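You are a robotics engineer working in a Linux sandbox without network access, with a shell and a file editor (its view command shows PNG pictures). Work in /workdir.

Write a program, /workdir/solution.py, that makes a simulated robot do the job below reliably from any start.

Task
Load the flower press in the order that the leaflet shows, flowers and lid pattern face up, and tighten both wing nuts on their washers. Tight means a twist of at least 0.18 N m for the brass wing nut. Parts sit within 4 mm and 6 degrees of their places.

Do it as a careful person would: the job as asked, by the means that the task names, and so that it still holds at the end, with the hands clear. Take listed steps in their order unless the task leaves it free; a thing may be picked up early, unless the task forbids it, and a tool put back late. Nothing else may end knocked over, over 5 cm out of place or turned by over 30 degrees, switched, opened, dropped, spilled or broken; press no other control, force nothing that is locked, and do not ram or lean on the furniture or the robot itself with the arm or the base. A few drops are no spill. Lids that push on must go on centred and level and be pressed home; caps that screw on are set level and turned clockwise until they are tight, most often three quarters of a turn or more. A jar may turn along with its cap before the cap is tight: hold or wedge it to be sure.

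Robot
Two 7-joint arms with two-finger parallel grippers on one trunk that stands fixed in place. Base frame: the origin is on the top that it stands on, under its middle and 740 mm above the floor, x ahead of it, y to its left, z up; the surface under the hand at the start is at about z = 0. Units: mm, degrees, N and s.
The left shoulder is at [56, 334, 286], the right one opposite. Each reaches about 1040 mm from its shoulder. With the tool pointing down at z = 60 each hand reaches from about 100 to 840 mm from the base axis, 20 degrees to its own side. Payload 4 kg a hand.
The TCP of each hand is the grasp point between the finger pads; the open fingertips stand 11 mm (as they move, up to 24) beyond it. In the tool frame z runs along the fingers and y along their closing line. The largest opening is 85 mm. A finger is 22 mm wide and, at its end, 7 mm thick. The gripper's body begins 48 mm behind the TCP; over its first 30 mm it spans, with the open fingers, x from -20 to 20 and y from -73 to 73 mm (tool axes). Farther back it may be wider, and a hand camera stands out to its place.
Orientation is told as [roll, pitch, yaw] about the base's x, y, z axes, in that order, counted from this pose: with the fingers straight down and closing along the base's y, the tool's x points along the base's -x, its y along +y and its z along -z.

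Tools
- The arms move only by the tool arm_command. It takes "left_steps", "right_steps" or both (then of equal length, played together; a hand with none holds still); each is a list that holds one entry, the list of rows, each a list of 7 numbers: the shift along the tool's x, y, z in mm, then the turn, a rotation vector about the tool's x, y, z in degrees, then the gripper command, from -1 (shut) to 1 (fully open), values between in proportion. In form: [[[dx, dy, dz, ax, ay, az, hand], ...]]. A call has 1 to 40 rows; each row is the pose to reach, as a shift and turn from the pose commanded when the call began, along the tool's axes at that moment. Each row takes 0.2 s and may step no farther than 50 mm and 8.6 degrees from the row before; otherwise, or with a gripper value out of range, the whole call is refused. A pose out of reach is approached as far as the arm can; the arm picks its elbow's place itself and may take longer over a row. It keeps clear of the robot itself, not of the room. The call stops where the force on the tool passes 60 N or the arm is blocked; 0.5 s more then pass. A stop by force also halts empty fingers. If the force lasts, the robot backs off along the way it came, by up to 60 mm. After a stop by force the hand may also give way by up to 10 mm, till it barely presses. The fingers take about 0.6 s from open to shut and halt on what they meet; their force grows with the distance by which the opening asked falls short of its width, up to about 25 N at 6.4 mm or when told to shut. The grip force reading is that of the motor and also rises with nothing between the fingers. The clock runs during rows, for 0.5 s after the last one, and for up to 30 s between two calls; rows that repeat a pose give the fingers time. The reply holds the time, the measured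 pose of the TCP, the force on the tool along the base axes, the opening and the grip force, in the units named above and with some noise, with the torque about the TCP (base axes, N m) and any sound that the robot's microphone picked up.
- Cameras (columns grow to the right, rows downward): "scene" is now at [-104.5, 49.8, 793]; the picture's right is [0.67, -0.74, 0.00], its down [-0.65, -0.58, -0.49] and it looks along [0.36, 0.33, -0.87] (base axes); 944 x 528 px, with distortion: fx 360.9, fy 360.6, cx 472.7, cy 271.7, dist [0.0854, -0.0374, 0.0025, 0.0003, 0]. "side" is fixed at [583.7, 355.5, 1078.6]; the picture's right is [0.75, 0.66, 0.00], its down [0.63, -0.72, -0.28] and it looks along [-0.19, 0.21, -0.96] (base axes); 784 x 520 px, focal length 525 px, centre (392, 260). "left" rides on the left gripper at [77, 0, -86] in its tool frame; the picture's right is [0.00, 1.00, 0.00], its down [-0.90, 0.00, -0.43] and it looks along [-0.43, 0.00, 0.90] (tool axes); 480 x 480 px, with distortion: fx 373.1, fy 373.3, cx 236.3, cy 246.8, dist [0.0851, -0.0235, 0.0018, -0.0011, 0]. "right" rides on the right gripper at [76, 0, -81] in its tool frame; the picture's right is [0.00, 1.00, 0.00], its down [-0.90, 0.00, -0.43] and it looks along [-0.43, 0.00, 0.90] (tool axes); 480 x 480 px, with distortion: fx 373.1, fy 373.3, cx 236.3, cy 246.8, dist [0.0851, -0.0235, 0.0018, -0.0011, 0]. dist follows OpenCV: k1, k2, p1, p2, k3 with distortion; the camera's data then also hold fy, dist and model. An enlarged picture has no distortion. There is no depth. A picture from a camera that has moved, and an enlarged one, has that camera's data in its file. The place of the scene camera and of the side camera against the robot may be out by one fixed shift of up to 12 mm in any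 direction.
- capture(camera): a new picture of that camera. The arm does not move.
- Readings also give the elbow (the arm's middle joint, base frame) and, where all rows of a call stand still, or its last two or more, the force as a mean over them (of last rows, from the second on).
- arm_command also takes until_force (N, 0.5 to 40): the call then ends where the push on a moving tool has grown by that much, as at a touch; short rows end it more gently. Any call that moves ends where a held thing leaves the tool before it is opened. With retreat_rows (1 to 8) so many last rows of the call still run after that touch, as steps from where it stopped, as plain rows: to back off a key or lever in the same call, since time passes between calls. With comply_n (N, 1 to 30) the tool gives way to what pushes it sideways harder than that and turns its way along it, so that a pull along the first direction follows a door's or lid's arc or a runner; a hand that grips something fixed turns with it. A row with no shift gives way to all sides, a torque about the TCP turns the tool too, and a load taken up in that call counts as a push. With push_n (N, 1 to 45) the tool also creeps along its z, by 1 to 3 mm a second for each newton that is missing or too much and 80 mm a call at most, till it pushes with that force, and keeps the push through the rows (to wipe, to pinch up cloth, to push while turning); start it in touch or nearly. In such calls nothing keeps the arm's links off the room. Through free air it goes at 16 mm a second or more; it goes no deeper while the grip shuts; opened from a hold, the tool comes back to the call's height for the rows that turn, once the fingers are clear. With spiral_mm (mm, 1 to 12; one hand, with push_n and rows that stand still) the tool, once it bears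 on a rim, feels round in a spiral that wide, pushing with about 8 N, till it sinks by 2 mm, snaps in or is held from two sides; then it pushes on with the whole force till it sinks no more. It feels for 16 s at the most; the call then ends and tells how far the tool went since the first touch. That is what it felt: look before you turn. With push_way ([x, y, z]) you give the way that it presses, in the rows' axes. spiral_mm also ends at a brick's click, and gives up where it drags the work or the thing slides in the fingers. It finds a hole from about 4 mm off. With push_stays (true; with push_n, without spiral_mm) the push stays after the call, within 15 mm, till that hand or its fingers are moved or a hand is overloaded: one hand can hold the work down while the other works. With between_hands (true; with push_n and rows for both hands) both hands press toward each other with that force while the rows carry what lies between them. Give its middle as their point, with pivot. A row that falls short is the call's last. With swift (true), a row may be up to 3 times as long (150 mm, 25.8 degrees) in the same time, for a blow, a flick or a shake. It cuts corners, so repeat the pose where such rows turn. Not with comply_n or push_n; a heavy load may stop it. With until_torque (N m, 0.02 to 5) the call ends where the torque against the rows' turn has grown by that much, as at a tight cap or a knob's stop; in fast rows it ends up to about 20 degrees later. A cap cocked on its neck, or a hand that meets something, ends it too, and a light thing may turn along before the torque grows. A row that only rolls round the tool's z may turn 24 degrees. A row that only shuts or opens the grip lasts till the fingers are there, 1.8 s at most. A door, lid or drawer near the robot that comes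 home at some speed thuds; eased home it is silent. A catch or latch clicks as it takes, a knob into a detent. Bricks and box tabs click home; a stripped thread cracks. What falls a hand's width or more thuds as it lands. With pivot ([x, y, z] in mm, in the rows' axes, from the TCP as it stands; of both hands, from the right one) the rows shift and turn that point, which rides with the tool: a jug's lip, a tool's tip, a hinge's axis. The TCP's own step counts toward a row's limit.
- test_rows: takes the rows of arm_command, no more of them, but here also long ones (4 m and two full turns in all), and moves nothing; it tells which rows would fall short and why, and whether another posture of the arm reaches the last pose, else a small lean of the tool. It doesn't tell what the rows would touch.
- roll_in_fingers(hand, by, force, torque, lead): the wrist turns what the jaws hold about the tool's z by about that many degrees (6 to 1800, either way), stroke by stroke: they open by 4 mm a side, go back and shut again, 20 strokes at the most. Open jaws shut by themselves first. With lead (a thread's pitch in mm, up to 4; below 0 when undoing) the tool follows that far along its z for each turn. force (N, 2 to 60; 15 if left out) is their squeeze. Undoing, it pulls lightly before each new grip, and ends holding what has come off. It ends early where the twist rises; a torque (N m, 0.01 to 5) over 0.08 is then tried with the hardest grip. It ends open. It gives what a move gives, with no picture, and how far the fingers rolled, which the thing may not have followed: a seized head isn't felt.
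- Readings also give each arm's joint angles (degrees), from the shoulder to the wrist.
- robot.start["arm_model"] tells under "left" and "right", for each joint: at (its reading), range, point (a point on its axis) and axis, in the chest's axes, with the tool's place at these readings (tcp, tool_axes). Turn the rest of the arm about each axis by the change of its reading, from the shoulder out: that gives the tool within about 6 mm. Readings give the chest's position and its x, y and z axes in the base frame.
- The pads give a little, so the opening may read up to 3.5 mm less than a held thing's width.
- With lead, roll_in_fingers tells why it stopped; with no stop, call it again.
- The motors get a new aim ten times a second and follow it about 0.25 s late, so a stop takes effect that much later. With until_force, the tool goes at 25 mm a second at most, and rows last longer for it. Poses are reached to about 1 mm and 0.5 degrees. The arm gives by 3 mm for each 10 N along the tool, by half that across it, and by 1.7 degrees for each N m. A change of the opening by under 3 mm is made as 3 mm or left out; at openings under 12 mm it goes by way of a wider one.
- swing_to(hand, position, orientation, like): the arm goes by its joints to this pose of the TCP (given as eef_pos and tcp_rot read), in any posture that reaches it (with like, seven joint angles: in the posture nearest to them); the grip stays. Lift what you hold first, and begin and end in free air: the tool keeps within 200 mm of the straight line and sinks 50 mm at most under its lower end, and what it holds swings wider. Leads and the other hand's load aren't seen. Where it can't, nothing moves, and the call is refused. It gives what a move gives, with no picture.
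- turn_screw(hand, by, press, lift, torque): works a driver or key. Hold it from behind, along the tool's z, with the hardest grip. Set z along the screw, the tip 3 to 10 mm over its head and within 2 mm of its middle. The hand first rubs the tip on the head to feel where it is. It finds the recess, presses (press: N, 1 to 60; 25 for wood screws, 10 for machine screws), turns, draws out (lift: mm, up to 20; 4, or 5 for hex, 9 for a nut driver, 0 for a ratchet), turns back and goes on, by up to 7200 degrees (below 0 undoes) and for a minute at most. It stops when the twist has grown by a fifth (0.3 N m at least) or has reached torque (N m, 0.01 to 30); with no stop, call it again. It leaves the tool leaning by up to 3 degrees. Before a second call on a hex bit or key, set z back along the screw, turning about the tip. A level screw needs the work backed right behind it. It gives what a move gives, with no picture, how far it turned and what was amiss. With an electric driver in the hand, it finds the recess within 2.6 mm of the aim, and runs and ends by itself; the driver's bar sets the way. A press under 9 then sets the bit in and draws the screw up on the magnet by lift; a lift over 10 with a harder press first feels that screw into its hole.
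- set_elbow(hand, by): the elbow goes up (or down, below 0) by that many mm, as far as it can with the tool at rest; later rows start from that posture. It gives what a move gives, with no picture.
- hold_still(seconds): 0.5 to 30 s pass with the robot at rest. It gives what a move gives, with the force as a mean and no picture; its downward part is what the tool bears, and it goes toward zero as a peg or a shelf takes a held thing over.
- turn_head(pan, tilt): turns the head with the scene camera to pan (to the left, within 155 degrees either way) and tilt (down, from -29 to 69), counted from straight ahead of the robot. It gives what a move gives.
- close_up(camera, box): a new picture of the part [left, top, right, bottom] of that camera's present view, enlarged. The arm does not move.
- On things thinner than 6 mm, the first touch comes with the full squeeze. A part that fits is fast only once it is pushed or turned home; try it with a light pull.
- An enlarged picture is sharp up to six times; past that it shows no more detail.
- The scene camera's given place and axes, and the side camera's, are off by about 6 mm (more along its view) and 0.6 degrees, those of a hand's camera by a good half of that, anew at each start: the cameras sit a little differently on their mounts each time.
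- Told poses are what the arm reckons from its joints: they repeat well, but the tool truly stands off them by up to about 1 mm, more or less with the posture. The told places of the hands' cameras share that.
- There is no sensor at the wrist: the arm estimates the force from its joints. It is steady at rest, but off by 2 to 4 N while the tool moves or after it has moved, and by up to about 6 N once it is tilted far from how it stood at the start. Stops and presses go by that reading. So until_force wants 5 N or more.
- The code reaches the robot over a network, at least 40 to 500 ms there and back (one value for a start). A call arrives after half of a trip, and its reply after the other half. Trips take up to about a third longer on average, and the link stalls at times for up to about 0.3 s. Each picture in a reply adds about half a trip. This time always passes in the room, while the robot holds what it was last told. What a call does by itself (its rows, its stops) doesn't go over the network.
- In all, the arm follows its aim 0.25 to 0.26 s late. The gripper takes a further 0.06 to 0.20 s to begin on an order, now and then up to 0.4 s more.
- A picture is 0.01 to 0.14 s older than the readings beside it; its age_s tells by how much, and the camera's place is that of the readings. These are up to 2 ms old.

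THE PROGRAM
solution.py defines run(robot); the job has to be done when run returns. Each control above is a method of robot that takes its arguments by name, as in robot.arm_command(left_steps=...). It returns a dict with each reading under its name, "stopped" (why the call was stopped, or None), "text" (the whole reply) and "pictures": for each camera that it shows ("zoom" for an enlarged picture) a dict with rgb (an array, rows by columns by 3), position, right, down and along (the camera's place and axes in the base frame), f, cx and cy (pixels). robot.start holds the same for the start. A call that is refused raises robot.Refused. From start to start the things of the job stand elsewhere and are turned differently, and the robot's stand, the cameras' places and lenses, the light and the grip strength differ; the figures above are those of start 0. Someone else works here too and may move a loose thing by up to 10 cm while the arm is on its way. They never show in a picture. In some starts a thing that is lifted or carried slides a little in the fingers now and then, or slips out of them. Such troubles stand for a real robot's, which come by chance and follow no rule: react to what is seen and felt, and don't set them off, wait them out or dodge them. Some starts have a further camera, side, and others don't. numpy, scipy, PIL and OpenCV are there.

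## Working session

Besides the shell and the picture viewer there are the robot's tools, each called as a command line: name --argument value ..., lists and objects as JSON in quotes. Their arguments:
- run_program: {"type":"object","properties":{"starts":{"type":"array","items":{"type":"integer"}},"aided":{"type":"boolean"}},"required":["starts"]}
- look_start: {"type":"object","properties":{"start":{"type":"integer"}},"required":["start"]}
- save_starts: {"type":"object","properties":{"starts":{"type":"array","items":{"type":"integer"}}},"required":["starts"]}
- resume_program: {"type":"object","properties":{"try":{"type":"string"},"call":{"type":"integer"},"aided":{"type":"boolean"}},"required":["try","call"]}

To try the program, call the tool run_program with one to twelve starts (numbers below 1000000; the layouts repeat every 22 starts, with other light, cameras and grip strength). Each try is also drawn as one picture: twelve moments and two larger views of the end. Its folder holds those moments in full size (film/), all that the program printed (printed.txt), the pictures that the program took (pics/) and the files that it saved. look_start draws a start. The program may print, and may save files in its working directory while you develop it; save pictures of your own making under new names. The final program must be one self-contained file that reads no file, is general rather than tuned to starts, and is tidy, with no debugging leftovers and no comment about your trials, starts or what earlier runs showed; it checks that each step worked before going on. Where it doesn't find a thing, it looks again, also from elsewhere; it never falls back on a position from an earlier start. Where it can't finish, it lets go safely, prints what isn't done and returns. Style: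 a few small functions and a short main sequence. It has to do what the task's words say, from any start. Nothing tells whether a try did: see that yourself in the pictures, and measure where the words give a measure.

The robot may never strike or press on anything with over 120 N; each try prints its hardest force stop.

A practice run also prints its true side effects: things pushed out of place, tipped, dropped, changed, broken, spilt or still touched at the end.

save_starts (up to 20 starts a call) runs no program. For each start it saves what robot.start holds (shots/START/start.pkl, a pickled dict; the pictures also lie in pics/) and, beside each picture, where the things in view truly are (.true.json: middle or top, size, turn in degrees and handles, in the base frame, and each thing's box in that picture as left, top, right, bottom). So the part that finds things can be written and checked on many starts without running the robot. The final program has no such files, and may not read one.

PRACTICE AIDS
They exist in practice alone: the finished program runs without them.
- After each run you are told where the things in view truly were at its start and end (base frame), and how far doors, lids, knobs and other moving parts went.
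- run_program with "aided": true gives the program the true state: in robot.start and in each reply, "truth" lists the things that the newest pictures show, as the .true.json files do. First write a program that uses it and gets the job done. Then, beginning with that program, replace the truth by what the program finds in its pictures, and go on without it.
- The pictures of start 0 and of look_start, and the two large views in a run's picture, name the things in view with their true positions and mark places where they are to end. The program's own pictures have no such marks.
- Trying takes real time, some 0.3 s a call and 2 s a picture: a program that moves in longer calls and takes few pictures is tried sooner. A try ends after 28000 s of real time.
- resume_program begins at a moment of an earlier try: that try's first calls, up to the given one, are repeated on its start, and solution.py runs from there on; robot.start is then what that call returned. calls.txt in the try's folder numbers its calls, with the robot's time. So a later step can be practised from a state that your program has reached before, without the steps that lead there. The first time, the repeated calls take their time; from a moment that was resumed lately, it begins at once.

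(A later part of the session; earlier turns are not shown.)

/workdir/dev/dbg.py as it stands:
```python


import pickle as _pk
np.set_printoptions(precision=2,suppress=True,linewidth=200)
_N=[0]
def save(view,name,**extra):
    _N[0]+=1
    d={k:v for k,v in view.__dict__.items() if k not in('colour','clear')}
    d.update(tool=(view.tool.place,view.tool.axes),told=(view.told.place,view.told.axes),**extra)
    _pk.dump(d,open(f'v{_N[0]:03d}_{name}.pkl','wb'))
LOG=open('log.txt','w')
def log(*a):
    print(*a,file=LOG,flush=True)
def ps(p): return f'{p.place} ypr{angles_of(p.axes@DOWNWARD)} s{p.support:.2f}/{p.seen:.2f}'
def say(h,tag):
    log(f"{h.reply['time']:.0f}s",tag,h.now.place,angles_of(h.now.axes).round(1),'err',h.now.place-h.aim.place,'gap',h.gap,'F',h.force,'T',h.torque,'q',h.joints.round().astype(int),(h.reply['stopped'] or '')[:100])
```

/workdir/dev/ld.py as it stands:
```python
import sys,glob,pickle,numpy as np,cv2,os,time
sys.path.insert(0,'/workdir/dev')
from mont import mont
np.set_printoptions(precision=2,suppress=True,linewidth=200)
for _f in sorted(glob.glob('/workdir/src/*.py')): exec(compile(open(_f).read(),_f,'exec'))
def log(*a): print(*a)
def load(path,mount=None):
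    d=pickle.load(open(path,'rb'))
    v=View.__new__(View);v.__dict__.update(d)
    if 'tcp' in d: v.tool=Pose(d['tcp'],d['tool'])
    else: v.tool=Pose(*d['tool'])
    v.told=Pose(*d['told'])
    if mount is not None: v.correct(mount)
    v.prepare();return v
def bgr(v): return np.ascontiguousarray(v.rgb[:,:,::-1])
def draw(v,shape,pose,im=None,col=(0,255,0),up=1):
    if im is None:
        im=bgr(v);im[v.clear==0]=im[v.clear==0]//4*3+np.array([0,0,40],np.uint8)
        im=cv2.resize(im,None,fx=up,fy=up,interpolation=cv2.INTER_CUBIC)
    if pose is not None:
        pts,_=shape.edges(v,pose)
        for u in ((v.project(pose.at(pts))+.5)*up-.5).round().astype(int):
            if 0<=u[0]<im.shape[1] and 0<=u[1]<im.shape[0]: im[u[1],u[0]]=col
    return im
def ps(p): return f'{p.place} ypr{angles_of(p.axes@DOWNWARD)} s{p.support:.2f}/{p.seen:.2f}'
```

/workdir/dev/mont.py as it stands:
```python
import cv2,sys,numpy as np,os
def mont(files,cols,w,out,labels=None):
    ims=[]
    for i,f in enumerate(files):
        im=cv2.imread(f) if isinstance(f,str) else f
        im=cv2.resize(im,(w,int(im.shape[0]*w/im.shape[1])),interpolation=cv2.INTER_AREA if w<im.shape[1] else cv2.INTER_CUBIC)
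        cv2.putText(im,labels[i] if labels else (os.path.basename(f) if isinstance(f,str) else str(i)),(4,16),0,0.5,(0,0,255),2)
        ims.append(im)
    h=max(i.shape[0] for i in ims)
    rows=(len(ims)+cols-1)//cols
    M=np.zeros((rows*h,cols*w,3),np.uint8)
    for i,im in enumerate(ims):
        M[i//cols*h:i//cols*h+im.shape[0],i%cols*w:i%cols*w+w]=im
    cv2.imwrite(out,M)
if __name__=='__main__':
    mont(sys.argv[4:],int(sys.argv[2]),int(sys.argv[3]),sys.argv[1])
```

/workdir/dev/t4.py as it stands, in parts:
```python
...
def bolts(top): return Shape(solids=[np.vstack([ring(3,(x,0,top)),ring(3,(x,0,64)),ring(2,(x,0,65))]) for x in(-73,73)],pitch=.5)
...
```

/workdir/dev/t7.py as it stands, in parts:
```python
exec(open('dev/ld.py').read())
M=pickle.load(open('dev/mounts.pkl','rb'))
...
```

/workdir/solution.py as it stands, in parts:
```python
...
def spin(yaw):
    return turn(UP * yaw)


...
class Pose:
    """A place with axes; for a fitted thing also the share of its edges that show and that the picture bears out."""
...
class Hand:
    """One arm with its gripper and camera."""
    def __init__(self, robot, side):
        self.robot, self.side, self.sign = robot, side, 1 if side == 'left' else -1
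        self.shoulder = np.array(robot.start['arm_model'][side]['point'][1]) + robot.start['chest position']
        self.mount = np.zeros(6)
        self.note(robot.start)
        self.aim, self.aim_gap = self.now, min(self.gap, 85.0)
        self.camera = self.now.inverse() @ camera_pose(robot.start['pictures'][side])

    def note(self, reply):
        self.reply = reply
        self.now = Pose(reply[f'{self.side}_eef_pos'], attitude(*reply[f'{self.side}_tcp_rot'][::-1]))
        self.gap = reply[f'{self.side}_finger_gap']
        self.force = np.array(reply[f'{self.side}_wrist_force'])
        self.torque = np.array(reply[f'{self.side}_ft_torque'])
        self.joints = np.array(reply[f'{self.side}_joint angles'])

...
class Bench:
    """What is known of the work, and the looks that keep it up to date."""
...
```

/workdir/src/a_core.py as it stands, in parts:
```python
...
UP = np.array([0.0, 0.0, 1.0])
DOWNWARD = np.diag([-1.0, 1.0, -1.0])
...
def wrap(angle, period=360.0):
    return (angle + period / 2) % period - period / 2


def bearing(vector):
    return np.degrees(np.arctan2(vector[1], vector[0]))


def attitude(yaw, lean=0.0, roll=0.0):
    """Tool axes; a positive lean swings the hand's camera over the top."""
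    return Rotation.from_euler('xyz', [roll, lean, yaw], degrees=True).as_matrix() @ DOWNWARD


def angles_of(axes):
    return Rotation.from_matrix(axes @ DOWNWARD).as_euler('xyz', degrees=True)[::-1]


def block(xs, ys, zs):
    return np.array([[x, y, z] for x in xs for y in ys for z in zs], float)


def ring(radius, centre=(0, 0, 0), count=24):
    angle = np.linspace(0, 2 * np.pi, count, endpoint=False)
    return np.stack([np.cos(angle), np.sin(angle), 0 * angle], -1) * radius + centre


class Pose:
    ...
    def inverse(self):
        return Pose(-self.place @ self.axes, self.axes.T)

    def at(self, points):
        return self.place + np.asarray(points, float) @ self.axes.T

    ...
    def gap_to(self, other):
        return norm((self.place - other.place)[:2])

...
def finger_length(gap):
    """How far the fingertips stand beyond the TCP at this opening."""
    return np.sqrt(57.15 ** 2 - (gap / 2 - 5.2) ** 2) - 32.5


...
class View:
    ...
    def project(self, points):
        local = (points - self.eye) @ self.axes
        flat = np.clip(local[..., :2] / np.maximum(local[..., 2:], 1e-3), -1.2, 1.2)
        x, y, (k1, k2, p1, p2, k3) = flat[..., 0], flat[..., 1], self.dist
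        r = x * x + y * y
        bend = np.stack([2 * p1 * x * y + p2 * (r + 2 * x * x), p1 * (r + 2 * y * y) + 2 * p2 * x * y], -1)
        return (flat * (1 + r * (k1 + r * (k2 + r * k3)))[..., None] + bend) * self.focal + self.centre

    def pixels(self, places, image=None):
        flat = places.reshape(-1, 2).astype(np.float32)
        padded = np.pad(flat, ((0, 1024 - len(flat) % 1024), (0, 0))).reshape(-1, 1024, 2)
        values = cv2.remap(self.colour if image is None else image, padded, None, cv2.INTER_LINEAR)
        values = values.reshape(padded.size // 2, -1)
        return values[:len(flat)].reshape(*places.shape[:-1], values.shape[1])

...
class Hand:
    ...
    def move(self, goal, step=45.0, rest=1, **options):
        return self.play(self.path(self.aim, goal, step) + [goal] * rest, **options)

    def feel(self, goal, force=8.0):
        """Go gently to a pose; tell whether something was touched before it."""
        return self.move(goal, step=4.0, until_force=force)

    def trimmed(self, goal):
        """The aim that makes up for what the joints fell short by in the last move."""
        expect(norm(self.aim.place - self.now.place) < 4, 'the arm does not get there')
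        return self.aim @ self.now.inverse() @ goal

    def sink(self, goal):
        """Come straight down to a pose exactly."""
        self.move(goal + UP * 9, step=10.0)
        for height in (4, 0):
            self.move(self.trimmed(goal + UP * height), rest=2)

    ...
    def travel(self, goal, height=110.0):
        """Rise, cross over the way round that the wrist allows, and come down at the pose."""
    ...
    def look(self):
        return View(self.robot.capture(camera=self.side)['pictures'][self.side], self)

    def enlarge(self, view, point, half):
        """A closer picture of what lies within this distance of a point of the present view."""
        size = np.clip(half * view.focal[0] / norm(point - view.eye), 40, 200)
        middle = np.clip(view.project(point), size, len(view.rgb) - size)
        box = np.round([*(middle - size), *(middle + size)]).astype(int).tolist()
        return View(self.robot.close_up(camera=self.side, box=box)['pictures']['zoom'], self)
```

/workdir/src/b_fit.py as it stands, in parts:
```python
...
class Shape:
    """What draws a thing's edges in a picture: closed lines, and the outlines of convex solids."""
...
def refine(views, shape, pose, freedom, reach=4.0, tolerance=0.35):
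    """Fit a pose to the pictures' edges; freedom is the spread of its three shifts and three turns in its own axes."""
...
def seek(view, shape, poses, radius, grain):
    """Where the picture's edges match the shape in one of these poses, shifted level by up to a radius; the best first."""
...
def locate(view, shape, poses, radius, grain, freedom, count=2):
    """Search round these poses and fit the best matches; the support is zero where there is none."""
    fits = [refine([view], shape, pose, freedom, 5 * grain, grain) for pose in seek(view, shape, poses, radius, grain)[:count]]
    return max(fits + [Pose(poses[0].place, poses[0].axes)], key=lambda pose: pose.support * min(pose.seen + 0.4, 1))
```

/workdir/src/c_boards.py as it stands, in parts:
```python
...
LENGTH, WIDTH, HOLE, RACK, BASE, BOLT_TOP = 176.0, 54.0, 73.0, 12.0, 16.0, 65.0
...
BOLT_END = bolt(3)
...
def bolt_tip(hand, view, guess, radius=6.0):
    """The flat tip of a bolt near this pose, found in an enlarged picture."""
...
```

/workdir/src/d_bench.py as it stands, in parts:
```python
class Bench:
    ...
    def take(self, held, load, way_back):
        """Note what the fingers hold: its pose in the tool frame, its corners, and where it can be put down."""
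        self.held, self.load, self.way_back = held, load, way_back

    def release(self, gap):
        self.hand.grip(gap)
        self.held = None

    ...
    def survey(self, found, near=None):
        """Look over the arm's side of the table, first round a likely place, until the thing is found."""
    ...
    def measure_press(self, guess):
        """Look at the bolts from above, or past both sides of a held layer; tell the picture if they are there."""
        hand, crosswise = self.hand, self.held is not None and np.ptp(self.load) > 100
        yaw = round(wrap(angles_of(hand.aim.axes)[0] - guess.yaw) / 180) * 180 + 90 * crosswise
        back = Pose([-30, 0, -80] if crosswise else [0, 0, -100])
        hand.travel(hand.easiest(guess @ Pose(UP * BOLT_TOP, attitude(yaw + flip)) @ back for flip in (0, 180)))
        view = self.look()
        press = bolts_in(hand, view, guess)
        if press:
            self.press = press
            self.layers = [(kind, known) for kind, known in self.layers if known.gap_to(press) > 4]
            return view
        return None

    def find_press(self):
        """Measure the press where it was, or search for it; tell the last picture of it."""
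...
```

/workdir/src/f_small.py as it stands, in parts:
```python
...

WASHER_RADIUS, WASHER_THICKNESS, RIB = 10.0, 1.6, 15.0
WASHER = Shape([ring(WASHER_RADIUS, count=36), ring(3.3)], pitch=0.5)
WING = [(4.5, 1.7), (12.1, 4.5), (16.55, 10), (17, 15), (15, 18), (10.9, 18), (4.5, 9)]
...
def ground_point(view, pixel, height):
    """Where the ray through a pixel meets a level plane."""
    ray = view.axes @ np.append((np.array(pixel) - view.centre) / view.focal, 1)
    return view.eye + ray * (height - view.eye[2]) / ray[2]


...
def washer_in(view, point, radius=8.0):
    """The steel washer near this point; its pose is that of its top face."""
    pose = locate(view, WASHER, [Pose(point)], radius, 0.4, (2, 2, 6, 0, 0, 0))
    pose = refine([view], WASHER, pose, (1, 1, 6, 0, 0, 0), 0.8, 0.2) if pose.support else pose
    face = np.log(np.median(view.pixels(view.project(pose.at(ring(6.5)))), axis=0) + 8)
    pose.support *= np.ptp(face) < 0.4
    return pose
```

```bash
cd /workdir
cat >> dev/dbg.py <<'EOF'
def _pl(p): return None if p is None else [p.place.tolist(),np.asarray(p.axes).tolist()]
def _up(p): return None if p is None else Pose(p[0],np.array(p[1]))
def ck(b,name):
    h=b.hand
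    d=dict(side=h.side,shoulder=h.shoulder.tolist(),mount=h.mount.tolist(),camera=_pl(h.camera),aim=_pl(h.aim),aim_gap=h.aim_gap,time=h.reply['time'],bench={})
    for k,v in b.__dict__.items():
        if isinstance(v,Pose): d['bench'][k]=('P',_pl(v))
        elif isinstance(v,np.ndarray): d['bench'][k]=('A',v.tolist())
        elif isinstance(v,(int,float,str,type(None))): d['bench'][k]=('V',float(v) if isinstance(v,float) else v)
    h.note(h.robot.hold_still(seconds=0.5))
    d['time']=h.reply['time']
    open(f'ck_{name}.txt','w').write(repr(d))
def resume(robot,d):
    h=Hand.__new__(Hand);h.robot=robot;h.side=d['side'];h.sign=1 if h.side=='left' else -1
    h.shoulder=np.array(d['shoulder']);h.mount=np.array(d['mount']);h.camera=_up(d['camera'])
    h.note(robot.hold_still(seconds=0.5));h.aim=_up(d['aim']) or h.now;h.aim_gap=d['aim_gap']
    b=Bench(h)
    for k,(t,v) in d['bench'].items(): setattr(b,k,_up(v) if t=='P' else np.array(v) if t=='A' else v)
    return b
EOF
cat > dev/mk.py <<'EOF'
import sys,glob
src=''.join(open(f).read() for f in sorted(glob.glob('/workdir/src/*.py')))+open('/workdir/dev/dbg.py').read()
if len(sys.argv)>2:
    txt=open(f'/workdir/runs/{sys.argv[2]}/ck_{sys.argv[3]}.txt').read()
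    src+='STATE='+txt+'\n'
    import numpy as np
    t=eval(txt)['time']
    calls=[l.split() for l in open(f'/workdir/runs/{sys.argv[2]}/calls.txt') if l[0].isdigit()]
    c=[l for l in calls if l[3]=='hold_still' and abs(float(l[1])-t)<0.6]
    print('resume at',c)
if sys.argv[1]!='-': src+=open(f'/workdir/dev/{sys.argv[1]}.py').read()
open('/workdir/solution.py','w').write(src)
EOF
python - <<'EOF'
exec(open('dev/ld.py').read())
class R: start=pickle.load(open('shots/0/start.pkl','rb'))
h=Hand(R,'left')
pl=lambda p:[p.place.tolist(),p.axes.tolist()]
d=dict(side='left',shoulder=h.shoulder.tolist(),mount=[2.03,0.89,-3.56,-0.25,-0.01,-0.04],camera=pl(h.camera),aim=None,aim_gap=72.0,time=0,bench=dict(press=('P',pl(Pose([422.3,599.3,0],spin(110.8)))),top=('V',53.0)))
open('runs/014_start0/ck_stack.txt','w').write(repr(d))
EOF
grep -E '^(bolts|ON)' runs/014_start0/log.txt | tail -5; cat dev/t6.py dev/t7.py
python - <<'EOF'
exec(open('/workdir/dev/ld.py').read())
for f in sorted(glob.glob('/workdir/runs/010_start0/v*_bolt.pkl'))[:8]:
    v=load(f); print(f[-14:],[k for k in v.__dict__ if k not in ('rgb','gap','tool','told','focal','centre','dist','eye','axes','colour','clear')])
    break
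EOF
```

```text
ON? viola viola [ 0.93 -0.3   0.  ] ypr[0.06 0.   0.  ] s0.00/0.00 0.99
bolts [422.55 599.42   0.31] ypr[110.8   0.    0. ] s0.00/0.00 [np.float64(0.81), np.float64(0.9)] 145.73
ON? card card [0.98 0.39 0.  ] ypr[-0.02  0.    0.  ] s0.00/0.00 1.0
bolts [422.65 599.52   0.64] ypr[110.83   0.     0.  ] s0.00/0.00 [np.float64(0.85), np.float64(0.84)] 146.25
ON? lid lid [-0.18 -0.26  0.  ] ypr[0.22 0.   0.  ] s0.00/0.00 1.0
exec(open('dev/ld.py').read())
M=pickle.load(open('dev/mounts.pkl','rb'))
for s in (0,3,4,9,38,81):
    T=pickle.load(open(f'runs/009_start{s}/truth.pkl','rb'))
    for n in ('sv0','sv2','cal1','baseside'):
        v=load(f'runs/009_start{s}/{n}.pkl',M[s])
        def vis(t): return v.sees(v.project(np.array([t['centre']],float)))[0]
        W=[t for t in T if 'washer' in t['name'] and vis(t)];N=[t for t in T if 'nut' in t['name'] and vis(t)]
        t0=time.time()
        c=seek(v,WASHER,[Pose(ground_point(v,(240,200),16.6))],330,1.0)
        ok=[any(norm(t['centre'][:2]-p.place[:2])<4 for t in W) for p in c]
        b=brass_spots(v)
        okb=[any(norm(t['centre'][:2]-p[:2])<16 for t in N) for p,_ in b]
        print(s,n,len(W),np.array([p.support for p,o in zip(c,ok) if o]),'false',np.array([p.support for p,o in zip(c,ok) if not o][:2]),'| nuts',len(N),[int(a) for (_,a),o in zip(b,okb) if o],'false',[int(a) for (_,a),o in zip(b,okb) if not o][:8],round(time.time()-t0,1))
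exec(open('dev/ld.py').read())
M=pickle.load(open('dev/mounts.pkl','rb'))
ims=[]
for s in (0,3,4,9,38,81):
    T=pickle.load(open(f'runs/009_start{s}/truth.pkl','rb'))
    for n in ('sv0','cal1'):
        v=load(f'runs/009_start{s}/{n}.pkl',M[s])
        def vis(t): return v.sees(v.project(np.array([t['centre']],float)))[0]
        N=[t for t in T if 'nut' in t['name'] and vis(t)]
        t0=time.time()
        g=ground_point(v,(240,200),6.7)
        c=seek(v,NUT,[Pose(g,spin(y)@turn([95,0,0])) for y in range(0,360,15)],330,1.0)
        ok=[any(norm(t['centre'][:2]-p.at([0,0,9])[:2])<5 for t in N) for p in c]
        print(s,n,len(N),np.array([p.support for p,o in zip(c,ok) if o]),'false',np.array([p.support for p,o in zip(c,ok) if not o][:3]),round(time.time()-t0,1))
        for t in N: ims.append(v.plan(Pose(t['centre']),(30,30),.5)[2][...,::-1].astype(np.uint8))
mont(ims,10,140,'view/a.png')
/v001_bolt.pkl []
```

```bash
cd /workdir; cat > src/g_washers.py <<'EOF'


def on_a_bolt(bench, view, point):
    """Whether what shows at this point of a picture sits on one of the bolts."""
    seen = Pose(ground_point(view, view.project(point), bench.top + 6))
    return min(seen.gap_to(bench.press @ Pose([x, 0, 0])) for x in (-HOLE, HOLE)) < 18


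def loose_washers(bench, view):
    spots = seek(view, WASHER, [Pose(ground_point(view, (240, 200), RIB))], 330, 1.0)
    spots = [spot.place for spot in spots if spot.support > 0.4 and not on_a_bolt(bench, view, spot.place)][:4]
    fits = [washer_in(bench.hand.enlarge(view, spot, 20), spot) for spot in spots]
    log('washers', [ps(f) for f in fits])
    return [pose for pose in fits if pose.support > 0.8]
EOF
cat > dev/x1.py <<'EOF'
def run(robot):
    bench=resume(robot,STATE);hand=bench.hand
    bench.find_press()
    W=[]
    def found(view):
        W[:]=loose_washers(bench,view);return len(W)>=2
    bench.survey(found,bench.press.place)
    along=bearing(W[1].place-W[0].place)
    hand.grip(34)
    for end,w in zip((-1,1),W):
        def grip_of(w,yaw): return Pose(w.place,attitude(yaw))@Pose([0,0,WASHER_THICKNESS+1.5-finger_length(20)])
        yaw=max((along+90,along-90),key=lambda y:attitude(y)[:,0]@(bench.press.place-w.place))
        zs=[]
        for y in (yaw+70,yaw):
            hand.travel(grip_of(w,y)@Pose([0,0,-50]))
            z=hand.enlarge(hand.look(),w.place,18);save(z,'wash');zs.append(z)
            p=washer_in(z,w.place);log('single',ps(p))
        p=refine(zs,WASHER,p,(2,2,3,0,0,0),1.5,0.2);log('both',ps(p))
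        grip=grip_of(p,yaw)
        hand.move(grip+UP*14,rest=0)
        t=hand.feel(grip);say(hand,'down')
        hand.grip(12);say(hand,'gripped')
        bench.take(grip.inverse()@Pose(p.place,spin(yaw)),block([-10,10],[-10,10],[0]),grip)
        hand.move(grip+UP*25,step=8)
        def check():
            v=hand.look();g=v.tool@bench.held
            z=hand.enlarge(v,g.place,16);save(z,'heldw',guess=(g.place,g.axes))
            f=refine([z],WASHER,g,(2,.3,2,0,5,0),2,0.3);f=refine([z],WASHER,f,(1,.3,1,0,5,0),.6,0.15)
            log('held',ps(v.tool.inverse()@f@Pose([0,0,0],DOWNWARD)),f.support,f.seen,'was',bench.held.place)
            return v,v.tool.inverse()@f
        check()
        bench.find_press()
        tip=bench.press@Pose([end*HOLE,0,BOLT_TOP])
        ax=spin(angles_of(hand.aim.axes)[0])
        def tool_at(h): return Pose(tip.place+UP*(h+WASHER_THICKNESS),ax)@bench.held.inverse()
        hand.travel(tool_at(25),tool_at(25).place[2])
        v,held=check()
        t2=bolt_tip(hand,v,tip,3);log('tip',ps(t2),t2.place-tip.place)
        tip=t2
        hand.sink(tool_at(2))
        check()
        t=hand.feel(hand.trimmed(tool_at(bench.top+2.3-BOLT_TOP)));say(hand,'on')
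        check()
        bench.release(34)
        hand.move(hand.aim+UP*50)
        v=hand.look();s=tip.place*[1,1,0]+UP*(bench.top+1.6)
        z=hand.enlarge(v,s,18);save(z,'wash_on');log('on',ps(washer_in(z,s)))
    ck(bench,'washers')
EOF
python dev/mk.py x1 014_start0 stack
```

```text
resume at []
```

resume_program --try "014_start0" --call 213

```text
start 0: the program crashed; ended at 375 s after 85 calls; force stops 0; side effects: press washer is still touched; picture: runs/015_start0/film.png
truly, at the start (base frame, mm): flower press base middle [422.0, 599.0, 33.0], turned 111.0 degrees; corrugated card layer middle [643.0, 649.0, 14.0], turned -176.0 degrees; blue daisy blotter middle [179.0, 503.0, 14.0], turned 175.0 degrees; corrugated card layer middle [185.0, 586.0, 14.0], turned 175.0 degrees; cream fern blotter middle [648.0, 566.0, 14.0], turned -176.0 degrees; corrugated card layer middle [653.0, 483.0, 14.0], turned -176.0 degrees; pink viola blotter middle [192.0, 669.0, 14.0], turned 175.0 degrees; corrugated card layer middle [172.0, 421.0, 14.0], turned 175.0 degrees; wooden press lid middle [658.0, 400.0, 17.0], turned -176.0 degrees; steel washer middle [457.0, 402.0, 16.0], turned 170.0 degrees; steel washer middle [408.0, 411.0, 16.0], turned 170.0 degrees; brass wing nut middle [350.0, 379.0, 6.0], turned -67.0 degrees; brass wing nut middle [342.0, 650.0, 6.0], turned 93.0 degrees; flower press leaflet middle [451.0, 209.0, 133.0], turned 173.0 degrees; ribbed drying rack middle [182.0, 545.0, 6.0], turned 175.0 degrees; white tray middle [580.0, -35.0, 12.0], turned 0.0 degrees
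truly, at the end (base frame, mm): flower press base middle [422.0, 599.0, 33.0], turned 111.0 degrees; corrugated card layer middle [422.0, 599.0, 25.0], turned -69.0 degrees; blue daisy blotter middle [422.0, 599.0, 21.0], turned -70.0 degrees; corrugated card layer middle [423.0, 599.0, 33.0], turned -69.0 degrees; cream fern blotter middle [422.0, 599.0, 29.0], turned -69.0 degrees; corrugated card layer middle [423.0, 599.0, 18.0], turned -69.0 degrees; pink viola blotter middle [422.0, 600.0, 36.0], turned -69.0 degrees; corrugated card layer middle [422.0, 599.0, 40.0], turned -69.0 degrees; wooden press lid middle [422.0, 599.0, 47.0], turned 111.0 degrees; steel washer middle [457.0, 402.0, 16.0], turned 170.0 degrees; steel washer middle [306.0, 416.0, 367.0], turned 142.0 degrees; brass wing nut middle [350.0, 379.0, 6.0], turned -67.0 degrees; brass wing nut middle [342.0, 650.0, 6.0], turned 93.0 degrees; flower press leaflet middle [451.0, 209.0, 133.0], turned 173.0 degrees; white tray middle [580.0, -35.0, 12.0], turned 0.0 degrees; pressing block middle [290.0, -200.0, 18.0], turned 20.0 degrees
truly, parts that move: pink mailer left inner wall turns from 90 (shut) to 0 (open) degrees: 0 at the start, 0 to 0 on the way, 0 at the end; pink mailer left wall top turns from 90 (shut) to 0 (open) degrees: 0 at the start, 0 to 0 on the way, 0 at the end
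Traceback (most recent call last):
  File "solution.py", line 879, in run
    bench.find_press()
    ~~~~~~~~~~~~~~~~^^
  File "solution.py", line 606, in find_press
    self.survey(found, self.press and self.press.place)
    ~~~~~~~~~~~^^^^^^^^^^^^^^^^^^^^^^^^^^^^^^^^^^^^^^^^
  File "solution.py", line 578, in survey
    raise Trouble('not all that is needed can be seen')
<run_path>.Trouble: not all that is needed can be seen
```

```bash
cd /workdir; cut -c1-220 runs/015_start0/log.txt | head -40; ls runs/015_start0
```

```text
bolts [422.58 599.34   0.3 ] ypr[110.84   0.     0.  ] s0.00/0.00 [np.float64(0.8), np.float64(0.84)] 146.23
  board lid [423.2  599.84  53.2 ] ypr[111.06   0.49  -0.1 ] s1.00/1.00 0.66 False
washers ['[413.91 623.46  63.38] ypr[0. 0. 0.] s0.00/0.99', '[423.39 598.89  61.98] ypr[0. 0. 0.] s0.00/0.99', '[433.   574.01  63.08] ypr[0. 0. 0.] s0.00/0.99', '[338.96 665.31  -4.08] ypr[0. 0. 0.] s0.30/0.99']
  board lid [424.19 599.52  55.19] ypr[111.28   0.69   0.67] s0.99/1.00 0.72 False
washers ['[417.09 622.44  65.34] ypr[0. 0. 0.] s0.00/0.99', '[426.51 597.65  64.71] ypr[0. 0. 0.] s0.00/0.99', '[436.81 572.34  67.25] ypr[0. 0. 0.] s0.00/0.99', '[409.01 411.61  16.28] ypr[0. 0. 0.] s0.86/0.99']
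washers ['[417.26 598.87  65.75] ypr[0. 0. 0.] s0.00/0.99', '[406.86 623.35  68.11] ypr[0. 0. 0.] s0.00/0.99', '[425.7  573.78  68.6 ] ypr[0. 0. 0.] s0.00/0.99', '[  8.1  399.54   0.37] ypr[0. 0. 0.] s0.25/0.99']
  board lid [424.01 596.82  56.04] ypr[111.03   0.19   0.01] s1.00/0.91 0.66 False
  board lid [424.   596.84  56.02] ypr[111.03   0.18   0.01] s1.00/0.91 0.67 False
washers ['[437.08 564.43  65.5 ] ypr[0. 0. 0.] s0.00/0.99', '[408.75 410.93  17.53] ypr[0. 0. 0.] s0.93/0.99', '[458.89 401.45  20.59] ypr[0. 0. 0.] s0.96/0.99', '[526.34  63.15 -20.8 ] ypr[0. 0. 0.] s0.20/0.99']
single [408.06 411.48  17.61] ypr[0. 0. 0.] s0.98/0.99
single [408.56 411.55  17.72] ypr[0. 0. 0.] s0.98/0.99
both [408.42 411.22  16.86] ypr[0. 0. 0.] s0.91/1.00
312s down [407.6 412.1  37.9] [-100.8    0.3   -0.3] err [-0.82  0.88 -0.31] gap 34.4 F [-0.2  1.2  2.1] T [ 0.01 -0.16  0.02] q [-19  34  -8 123  11  24 -77] 
314s gripped [407.6 412.1  38.1] [-100.8    0.3   -0.3] err [-0.82  0.88 -0.11] gap 19.9 F [-0.2  1.1  2.3] T [ 0.02 -0.14  0.01] q [-19  34  -8 123  11  24 -77] 
held [ 0.02  0.09 19.74] ypr[ 0.    0.22 -0.  ] s0.00/0.00 0.9435483870967742 0.7425149700598802 was [ 0.    0.   21.35]
bolts [422.8  599.76   0.06] ypr[110.92   0.     0.  ] s0.00/0.00 [np.float64(0.2), np.float64(0.83)] 145.82
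  board lid [422.33 599.39  54.23] ypr[111.03  -0.09  -0.37] s1.00/0.83 0.58 False
bolts [422.46 599.36  -0.32] ypr[110.91   0.     0.  ] s0.00/0.00 [np.float64(0.17), np.float64(0.85)] 145.75
  board lid [422.59 599.74  53.54] ypr[111.17   0.36   0.96] s1.00/1.00 0.56 False
  board lid [422.59 599.74  53.54] ypr[111.17   0.36   0.96] s1.00/1.00 0.56 False
bolts [422.47 599.3   -0.29] ypr[110.88   0.     0.  ] s0.00/0.00 [np.float64(0.29), np.float64(0.84)] 145.78
bolts [422.66 599.42  -0.22] ypr[110.84   0.     0.  ] s0.00/0.00 [np.float64(0.26), np.float64(0.85)] 145.83
  board lid [420.9  600.25  55.46] ypr[111.45  -0.98  -0.22] s0.96/1.00 0.77 False
  board lid [420.9  600.25  55.46] ypr[111.45  -0.98  -0.22] s0.96/1.00 0.76 False
bolts [422.35 599.32  -0.51] ypr[110.83   0.     0.  ] s0.00/0.00 [np.float64(0.42), np.float64(0.79)] 145.61
bolts [422.61 599.46   0.07] ypr[110.84   0.     0.  ] s0.00/0.00 [np.float64(0.44), np.float64(0.8)] 146.05
  board card [423.9  759.75  59.56] ypr[ 0.15 -1.61  0.23] s0.90/1.00 0.28 False
  board card [423.9  759.75  59.55] ypr[ 0.15 -1.6   0.24] s0.90/1.00 0.28 False
calls.txt
film
film.png
log.txt
pics
printed.txt
solution.py
v001_wash.pkl
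v002_wash.pkl
v003_heldw.pkl
v004_tipbad.pkl
v005_tipbad.pkl
v006_tipbad.pkl
v007_tipbad.pkl
v008_tipbad.pkl
v009_tipbad.pkl
```

```bash
cd /workdir; python - <<'EOF'
exec(open('dev/ld.py').read())
ims=[]
for f in sorted(glob.glob('runs/015_start0/v*.pkl'))[:8]:
    v=load(f)
    p=None
    if 'tipbad' in f:
        p=locate(v,BOLT_END,[Pose(*v.guess)],6,0.15,(0.5,0.5,0,0,0,0));print(ps(p))
    ims.append(draw(v,BOLT_END,p))
mont(ims,4,400,'view/a.png')
EOF
```

```text
[448.81 531.74  65.3 ] ypr[110.84   0.     0.  ] s0.20/0.99
[448.42 531.4   65.  ] ypr[111.03   0.     0.  ] s0.17/0.99
[448.4  531.31  65.  ] ypr[111.17   0.     0.  ] s0.29/0.99
[448.58 531.36  65.  ] ypr[111.17   0.     0.  ] s0.26/0.99
[448.15 531.47  65.  ] ypr[111.45   0.     0.  ] s0.42/0.99
```

View /workdir/view/a.png

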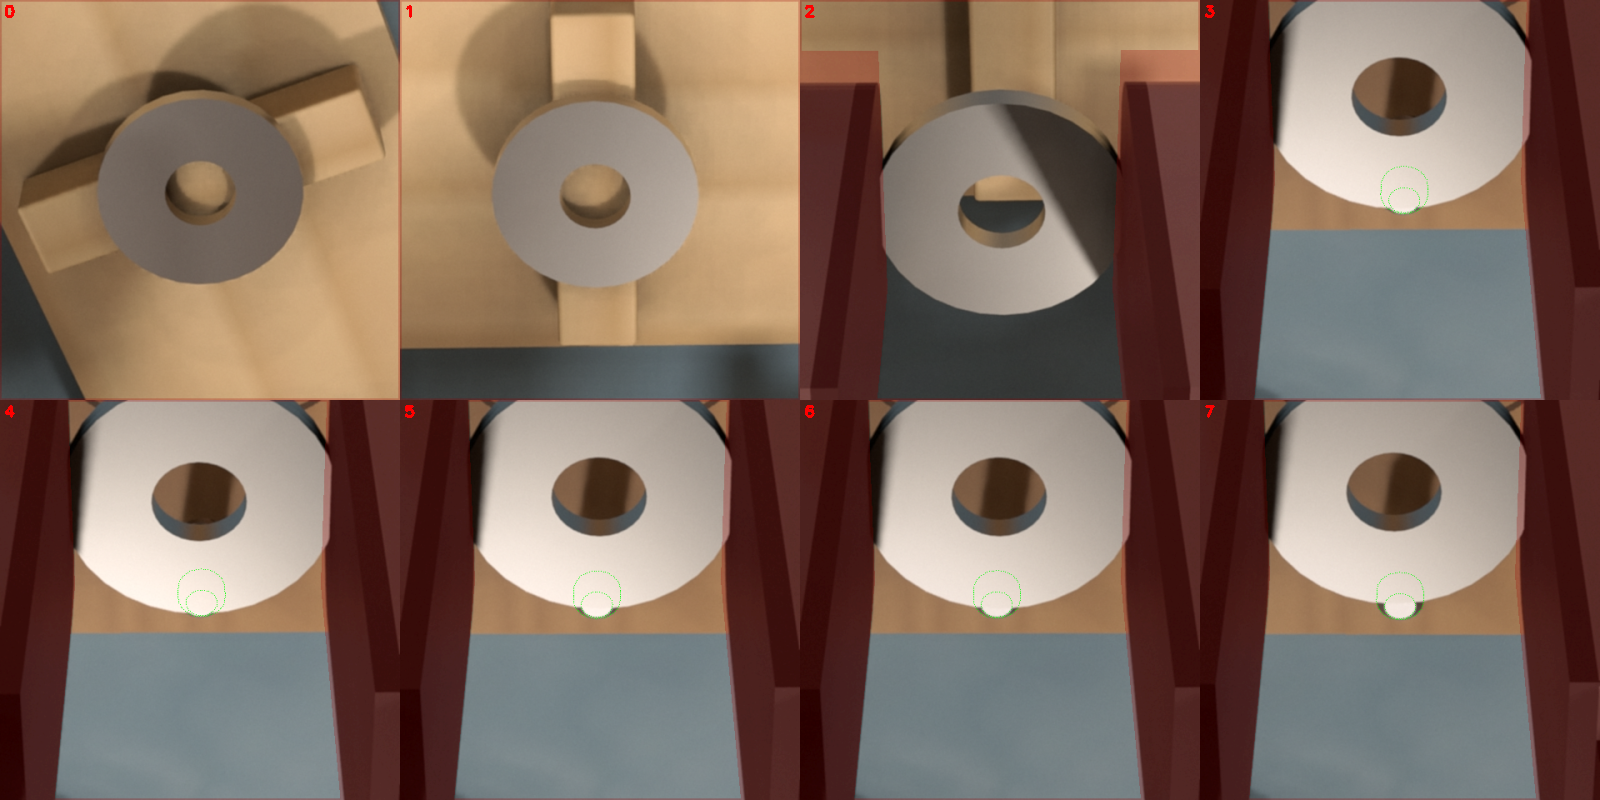

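```bash
cd /workdir; python - <<'EOF'
exec(open('dev/ld.py').read())
V=[load(f) for f in sorted(glob.glob('runs/015_start0/v*.pkl'))[:8]]
print([ (v.focal.round(0),v.centre.round(0),v.rgb.shape) for v in V[:3]])
ims=[]
for r,ri,t in ((10,3.3,0),(10,3.3,1.6),(10,3.4,1.6),(10,3.5,1.6),(10.1,3.4,1.6),(10,3.4,2)):
    S=Shape([ring(r,count=48),ring(ri,count=36)],[np.vstack([ring(r,count=48),ring(r,UP*-t,48)])] if t else [],pitch=0.5)
    w=Pose([408.4,411.2,16.8])
    out=[]
    for vs in ([V[0]],[V[1]],V[:2]):
        p=refine(vs,S,w,(1,1,3,0,0,0),1.2,0.2);p=refine(vs,S,p,(1,1,3,0,0,0),0.4,0.1);out.append(f'{p.place[2]:.2f}/{p.support:.2f}')
    for v in V[2:5]:
        g=v.tool@Pose([-.5,0,20.8],DOWNWARD)
        f=refine([v],S,g,(2,.3,2,0,5,0),1.5,0.3);f=refine([v],S,f,(1,.3,1,0,5,0),.4,0.1)
        h=v.tool.inverse()@f;out.append(f'{h.place} {f.tilt:.1f} {f.support:.2f}')
    print(r,ri,t,out)
    if (r,ri,t)==(10,3.4,1.6): ims=[draw(V[1],S,p,up=2),draw(v,S,f,up=2)]
mont(ims,2,800,'view/a.png')
EOF
```

```text
[(array([2241., 2241.]), array([254., 203.]), (480, 480, 3)), (array([2241., 2241.]), array([242., 209.]), (480, 480, 3)), (array([2062., 2062.]), array([ 255., -115.]), (480, 480, 3))]
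10 3.3 0 ['17.36/0.76', '17.41/0.75', '16.84/0.70', '[-0.2   0.09 20.04] 0.6 0.74', '[-0.33  0.13 20.31] 0.4 0.71', '[-0.41  0.12 20.39] 0.2 0.70']
10 3.3 1.6 ['17.47/0.71', '17.54/0.74', '16.84/0.64', '[ 0.14  0.15 19.63] 0.7 0.69', '[-0.24  0.13 20.21] 0.5 0.79', '[-0.28  0.13 20.25] 0.3 0.78']
10 3.4 1.6 ['17.47/0.85', '17.55/0.88', '16.83/0.69', '[-0.01  0.11 19.82] 0.7 0.83', '[-0.27  0.11 20.18] 0.2 0.98', '[-0.29  0.11 20.2 ] 0.1 0.97']
10 3.5 1.6 ['17.37/0.84', '17.44/0.88', '16.82/0.70', '[-0.2   0.12 20.07] 0.6 0.79', '[-0.45  0.12 20.43] 0.3 0.94', '[-0.49  0.11 20.49] 0.1 0.93']
10.1 3.4 1.6 ['15.81/0.83', '15.91/0.87', '16.67/0.65', '[-0.65  0.12 20.71] 0.8 0.82', '[-0.99  0.12 21.2 ] 0.2 0.99', '[-1.01  0.11 21.22] 0.1 0.96']
10 3.4 2 ['17.41/0.95', '17.45/0.96', '16.81/0.75', '[-0.51  0.1  20.5 ] 0.4 0.98', '[-0.56  0.11 20.59] 0.4 0.99', '[-0.61  0.1  20.65] 0.3 0.98']
```

View /workdir/view/a.png

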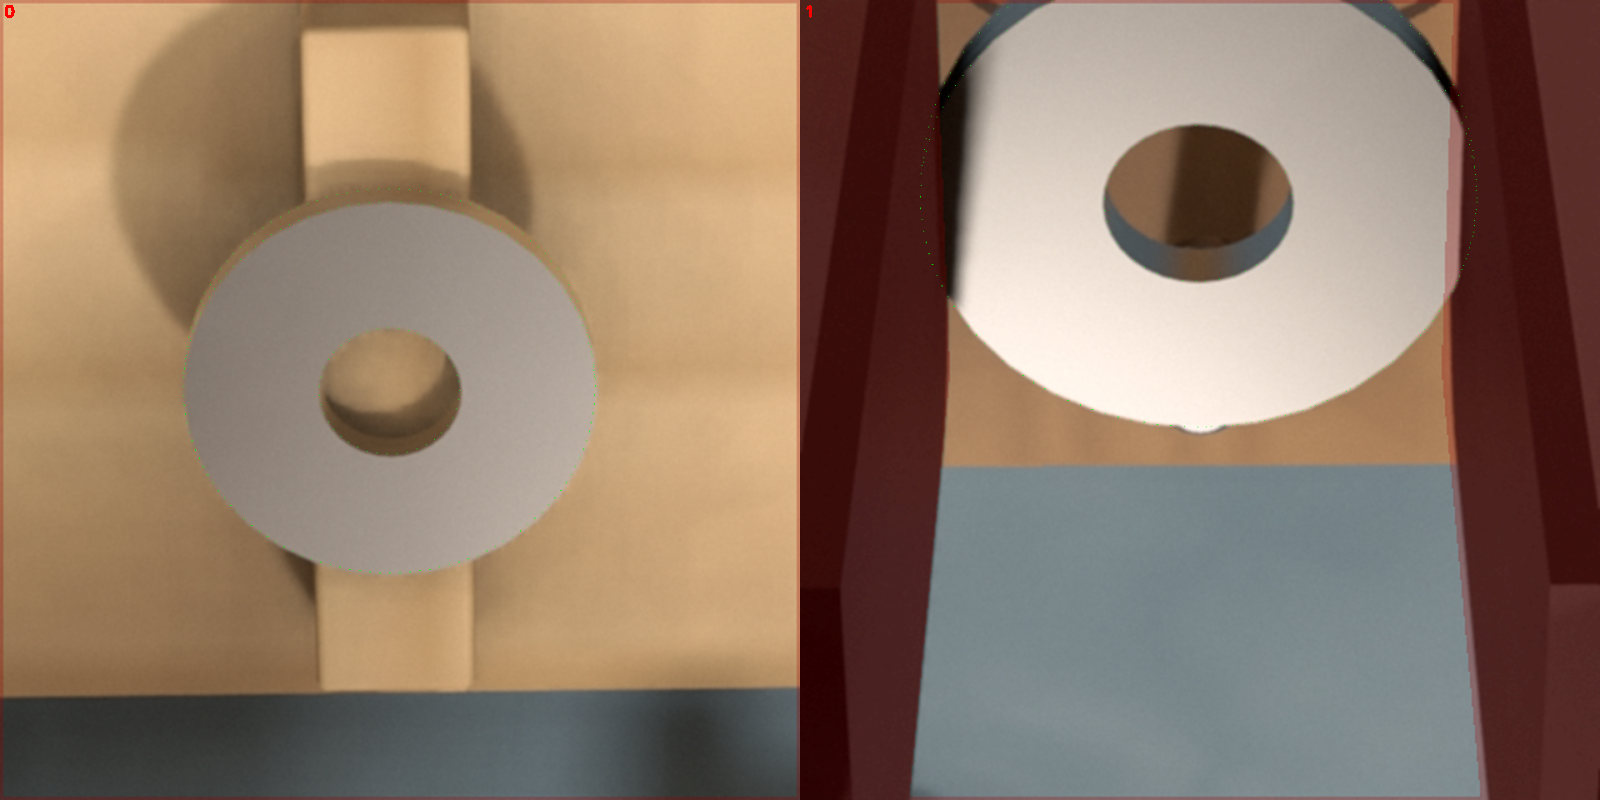

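```bash
cd /workdir; python - <<'EOF'
import re
def sub(f,a,b):
    s=open(f).read(); assert a in s,(f,a); open(f,'w').write(s.replace(a,b))
sub('src/f_small.py',"10.0, 1.6, 15.0","10.0, 2.0, 15.0")
sub('src/f_small.py',"WASHER = Shape([ring(WASHER_RADIUS, count=36), ring(3.3)], pitch=0.5)",
"RIM = ring(WASHER_RADIUS, count=48)\nWASHER = Shape([RIM, ring(3.4)], [np.vstack([RIM, RIM - UP * WASHER_THICKNESS])], pitch=0.5)")
sub('src/f_small.py','''    face = np.log(np.median(view.pixels(view.project(pose.at(ring(6.5)))), axis=0) + 8)
    pose.support *= np.ptp(face) < 0.4
    return pose''','''    pose.support *= looks_grey(view, pose)
    return pose


def looks_grey(view, washer):
    return np.ptp(np.log(np.median(view.pixels(view.project(washer.at(ring(6.5)))), axis=0) + 8)) < 0.4''')
sub('src/d_bench.py','''        """Look at the bolts from above, or past both sides of a held layer; tell the picture if they are there."""
        hand, crosswise = self.hand, self.held is not None and np.ptp(self.load) > 100
        yaw = round(wrap(angles_of(hand.aim.axes)[0] - guess.yaw) / 180) * 180 + 90 * crosswise
        back = Pose([-30, 0, -80] if crosswise else [0, 0, -100])
''','''        """Look at the bolts past both sides of the fingers; tell the picture if they are there."""
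        hand, back = self.hand, Pose([-30, 0, -80])
        yaw = 90 * np.sign(wrap(angles_of(hand.aim.axes)[0] - guess.yaw) + 1e-6)
''')
sub('src/g_washers.py',"spots = [spot.place for spot in spots if spot.support > 0.4 and not on_a_bolt(bench, view, spot.place)][:4]",
"spots = [spot.place for spot in spots if spot.support > 0.35 and looks_grey(view, spot) and not on_a_bolt(bench, view, spot.place)][:4]")
sub('dev/x1.py',"bench.top+1.6","bench.top+2")
sub('dev/x1.py',"ax=spin(angles_of(hand.aim.axes)[0])","ax=spin(angles_of(hand.aim.axes)[0]);log('seek done')")
EOF
python dev/mk.py x1 014_start0 stack
```

```text
resume at []
```

resume_program --try "014_start0" --call 213

```text
start 0: the program ran to its end; ended at 340 s after 81 calls; force stops 0; side effects: none; picture: runs/016_start0/film.png
truly, at the start (base frame, mm): flower press base middle [422.0, 599.0, 33.0], turned 111.0 degrees; corrugated card layer middle [643.0, 649.0, 14.0], turned -176.0 degrees; blue daisy blotter middle [179.0, 503.0, 14.0], turned 175.0 degrees; corrugated card layer middle [185.0, 586.0, 14.0], turned 175.0 degrees; cream fern blotter middle [648.0, 566.0, 14.0], turned -176.0 degrees; corrugated card layer middle [653.0, 483.0, 14.0], turned -176.0 degrees; pink viola blotter middle [192.0, 669.0, 14.0], turned 175.0 degrees; corrugated card layer middle [172.0, 421.0, 14.0], turned 175.0 degrees; wooden press lid middle [658.0, 400.0, 17.0], turned -176.0 degrees; steel washer middle [457.0, 402.0, 16.0], turned 170.0 degrees; steel washer middle [408.0, 411.0, 16.0], turned 170.0 degrees; brass wing nut middle [350.0, 379.0, 6.0], turned -67.0 degrees; brass wing nut middle [342.0, 650.0, 6.0], turned 93.0 degrees; flower press leaflet middle [451.0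, 209.0, 133.0], turned 173.0 degrees; ribbed drying rack middle [182.0, 545.0, 6.0], turned 175.0 degrees; white tray middle [580.0, -35.0, 12.0], turned 0.0 degrees
truly, at the end (base frame, mm): flower press base middle [422.0, 599.0, 33.0], turned 111.0 degrees; corrugated card layer middle [422.0, 599.0, 25.0], turned -69.0 degrees; blue daisy blotter middle [422.0, 599.0, 21.0], turned -70.0 degrees; corrugated card layer middle [423.0, 599.0, 33.0], turned -69.0 degrees; cream fern blotter middle [422.0, 599.0, 29.0], turned -69.0 degrees; corrugated card layer middle [423.0, 599.0, 18.0], turned -69.0 degrees; pink viola blotter middle [422.0, 600.0, 36.0], turned -69.0 degrees; corrugated card layer middle [422.0, 599.0, 40.0], turned -69.0 degrees; wooden press lid middle [422.0, 599.0, 47.0], turned 111.0 degrees; steel washer middle [396.0, 667.0, 53.0], turned 110.0 degrees; steel washer middle [448.0, 531.0, 53.0], turned 110.0 degrees; brass wing nut middle [350.0, 379.0, 6.0], turned -67.0 degrees; brass wing nut middle [342.0, 650.0, 6.0], turned 93.0 degrees; ribbed drying rack middle [182.0, 545.0, 6.0], turned 175.0 degrees; hardware block middle [433.0, 407.0, 8.0], turned 170.0 degrees; flower press leaflet middle [451.0, 209.0, 133.0], turned 173.0 degrees
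```

```bash
cd /workdir; d=$(ls -d runs/* | tail -1); echo $d; grep -v '^  board' $d/log.txt | cut -c1-200 | head -50
```

```text
runs/016_start0
bolts [422.34 599.45   0.02] ypr[110.87   0.     0.  ] s0.00/0.00 [np.float64(0.87), np.float64(0.86)] 146.02
washers ['[409.03 412.29  17.24] ypr[0. 0. 0.] s0.96/1.00', '[458.12 404.08  17.72] ypr[0. 0. 0.] s0.95/1.00', '[342.07 663.63   5.68] ypr[0. 0. 0.] s0.00/1.00', '[345.15 639.72  14.85] ypr[0. 0. 0.] 
single [408.24 411.47  17.35] ypr[0. 0. 0.] s0.97/1.00
single [408.72 411.5   17.39] ypr[0. 0. 0.] s0.96/1.00
both [408.61 411.2   16.62] ypr[0. 0. 0.] s0.97/1.00
291s down [408.3 411.7  37.8] [-99.5   0.2  -0.1] err [-0.31  0.5   0.23] gap 34.4 F [1.1 1.4 0.4] T [-0.16  0.06 -0.15] q [-11  34   3 123  -4  23 -64] 
292s gripped [408.2 411.7  37.7] [-99.5   0.2  -0.1] err [-0.41  0.5   0.13] gap 19.9 F [1.  1.4 0.5] T [-0.17  0.06 -0.14] q [-11  34   3 123  -4  23 -64] 
held [-0.01  0.11 19.98] ypr[-0.  -0.3  0. ] s0.00/0.00 0.966824644549763 0.6986754966887417 was [ 0.    0.   20.95]
bolts [422.37 599.61  -0.07] ypr[110.87   0.     0.  ] s0.00/0.00 [np.float64(0.86), np.float64(0.86)] 145.92
seek done
held [-0.12  0.1  20.16] ypr[-0.   -0.25 -0.  ] s0.00/0.00 0.981042654028436 0.6986754966887417 was [ 0.    0.   20.95]
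tip [448.34 531.01  64.93] ypr[110.87   0.     0.  ] s0.88/0.99 [-0.03 -0.38  0.  ]
held [ 0.04  0.1  19.94] ypr[-0.   -0.13 -0.  ] s0.00/0.00 0.990521327014218 0.6986754966887417 was [ 0.    0.   20.95]
305s on [447.9 531.   78.5] [-159.4    0.     0.1] err [ 0.14 -0.08  0.3 ] gap 19.9 F [ 0.3 -0.3  0.7] T [0.22 0.12 0.05] q [-35  35 -11 106  10  40  -2] 
held [ 0.07  0.1  19.92] ypr[ 0.   -0.21  0.  ] s0.00/0.00 0.9289099526066351 0.6986754966887417 was [ 0.    0.   20.95]
on [447.91 530.74  54.88] ypr[0. 0. 0.] s0.92/1.00
single [457.39 402.8   17.51] ypr[0. 0. 0.] s0.97/1.00
single [457.76 402.85  17.58] ypr[0. 0. 0.] s0.95/1.00
both [457.67 402.6   16.95] ypr[0. 0. 0.] s0.97/1.00
322s down [457.2 402.8  37.4] [-99.4   0.3  -0.1] err [-0.47  0.2  -0.5 ] gap 34.0 F [0.5 0.1 0.5] T [ 0.02 -0.02  0.12] q [ -8  37   2 114  -2  29 -68] 
323s gripped [457.2 402.8  37.5] [-99.4   0.3  -0.1] err [-0.47  0.2  -0.4 ] gap 19.9 F [0.4 0.1 0.6] T [-0.01  0.    0.12] q [ -8  37   2 114  -2  29 -68] 
held [ 0.11  0.1  20.08] ypr[ 0.   -0.36 -0.  ] s0.00/0.00 0.990521327014218 0.6986754966887417 was [ 0.    0.   20.95]
bolts [422.5  599.63  -0.15] ypr[110.86   0.     0.  ] s0.00/0.00 [np.float64(0.82), np.float64(0.86)] 145.93
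seek done
held [ 0.04  0.09 20.22] ypr[-0.   -0.36  0.  ] s0.00/0.00 1.0 0.6986754966887417 was [ 0.    0.   20.95]
tip [396.74 667.79  64.85] ypr[110.86   0.     0.  ] s0.86/0.99 [ 0.24 -0.05  0.  ]
held [ 0.14  0.09 20.07] ypr[ 0.   -0.32 -0.  ] s0.00/0.00 1.0 0.6986754966887417 was [ 0.    0.   20.95]
336s on [396.9 667.2  78.1] [-159.1   -0.1   -0.2] err [ 0.08 -0.3   0.31] gap 19.9 F [0.2 0.8 0.4] T [-0.05 -0.05  0.01] q [-50  39  -8  98   8  44  18] 
held [ 0.21  0.09 19.99] ypr[ 0.  -0.3  0. ] s0.00/0.00 0.9383886255924171 0.6986754966887417 was [ 0.    0.   20.95]
on [396.69 667.61  54.88] ypr[0. 0. 0.] s0.92/1.00
```

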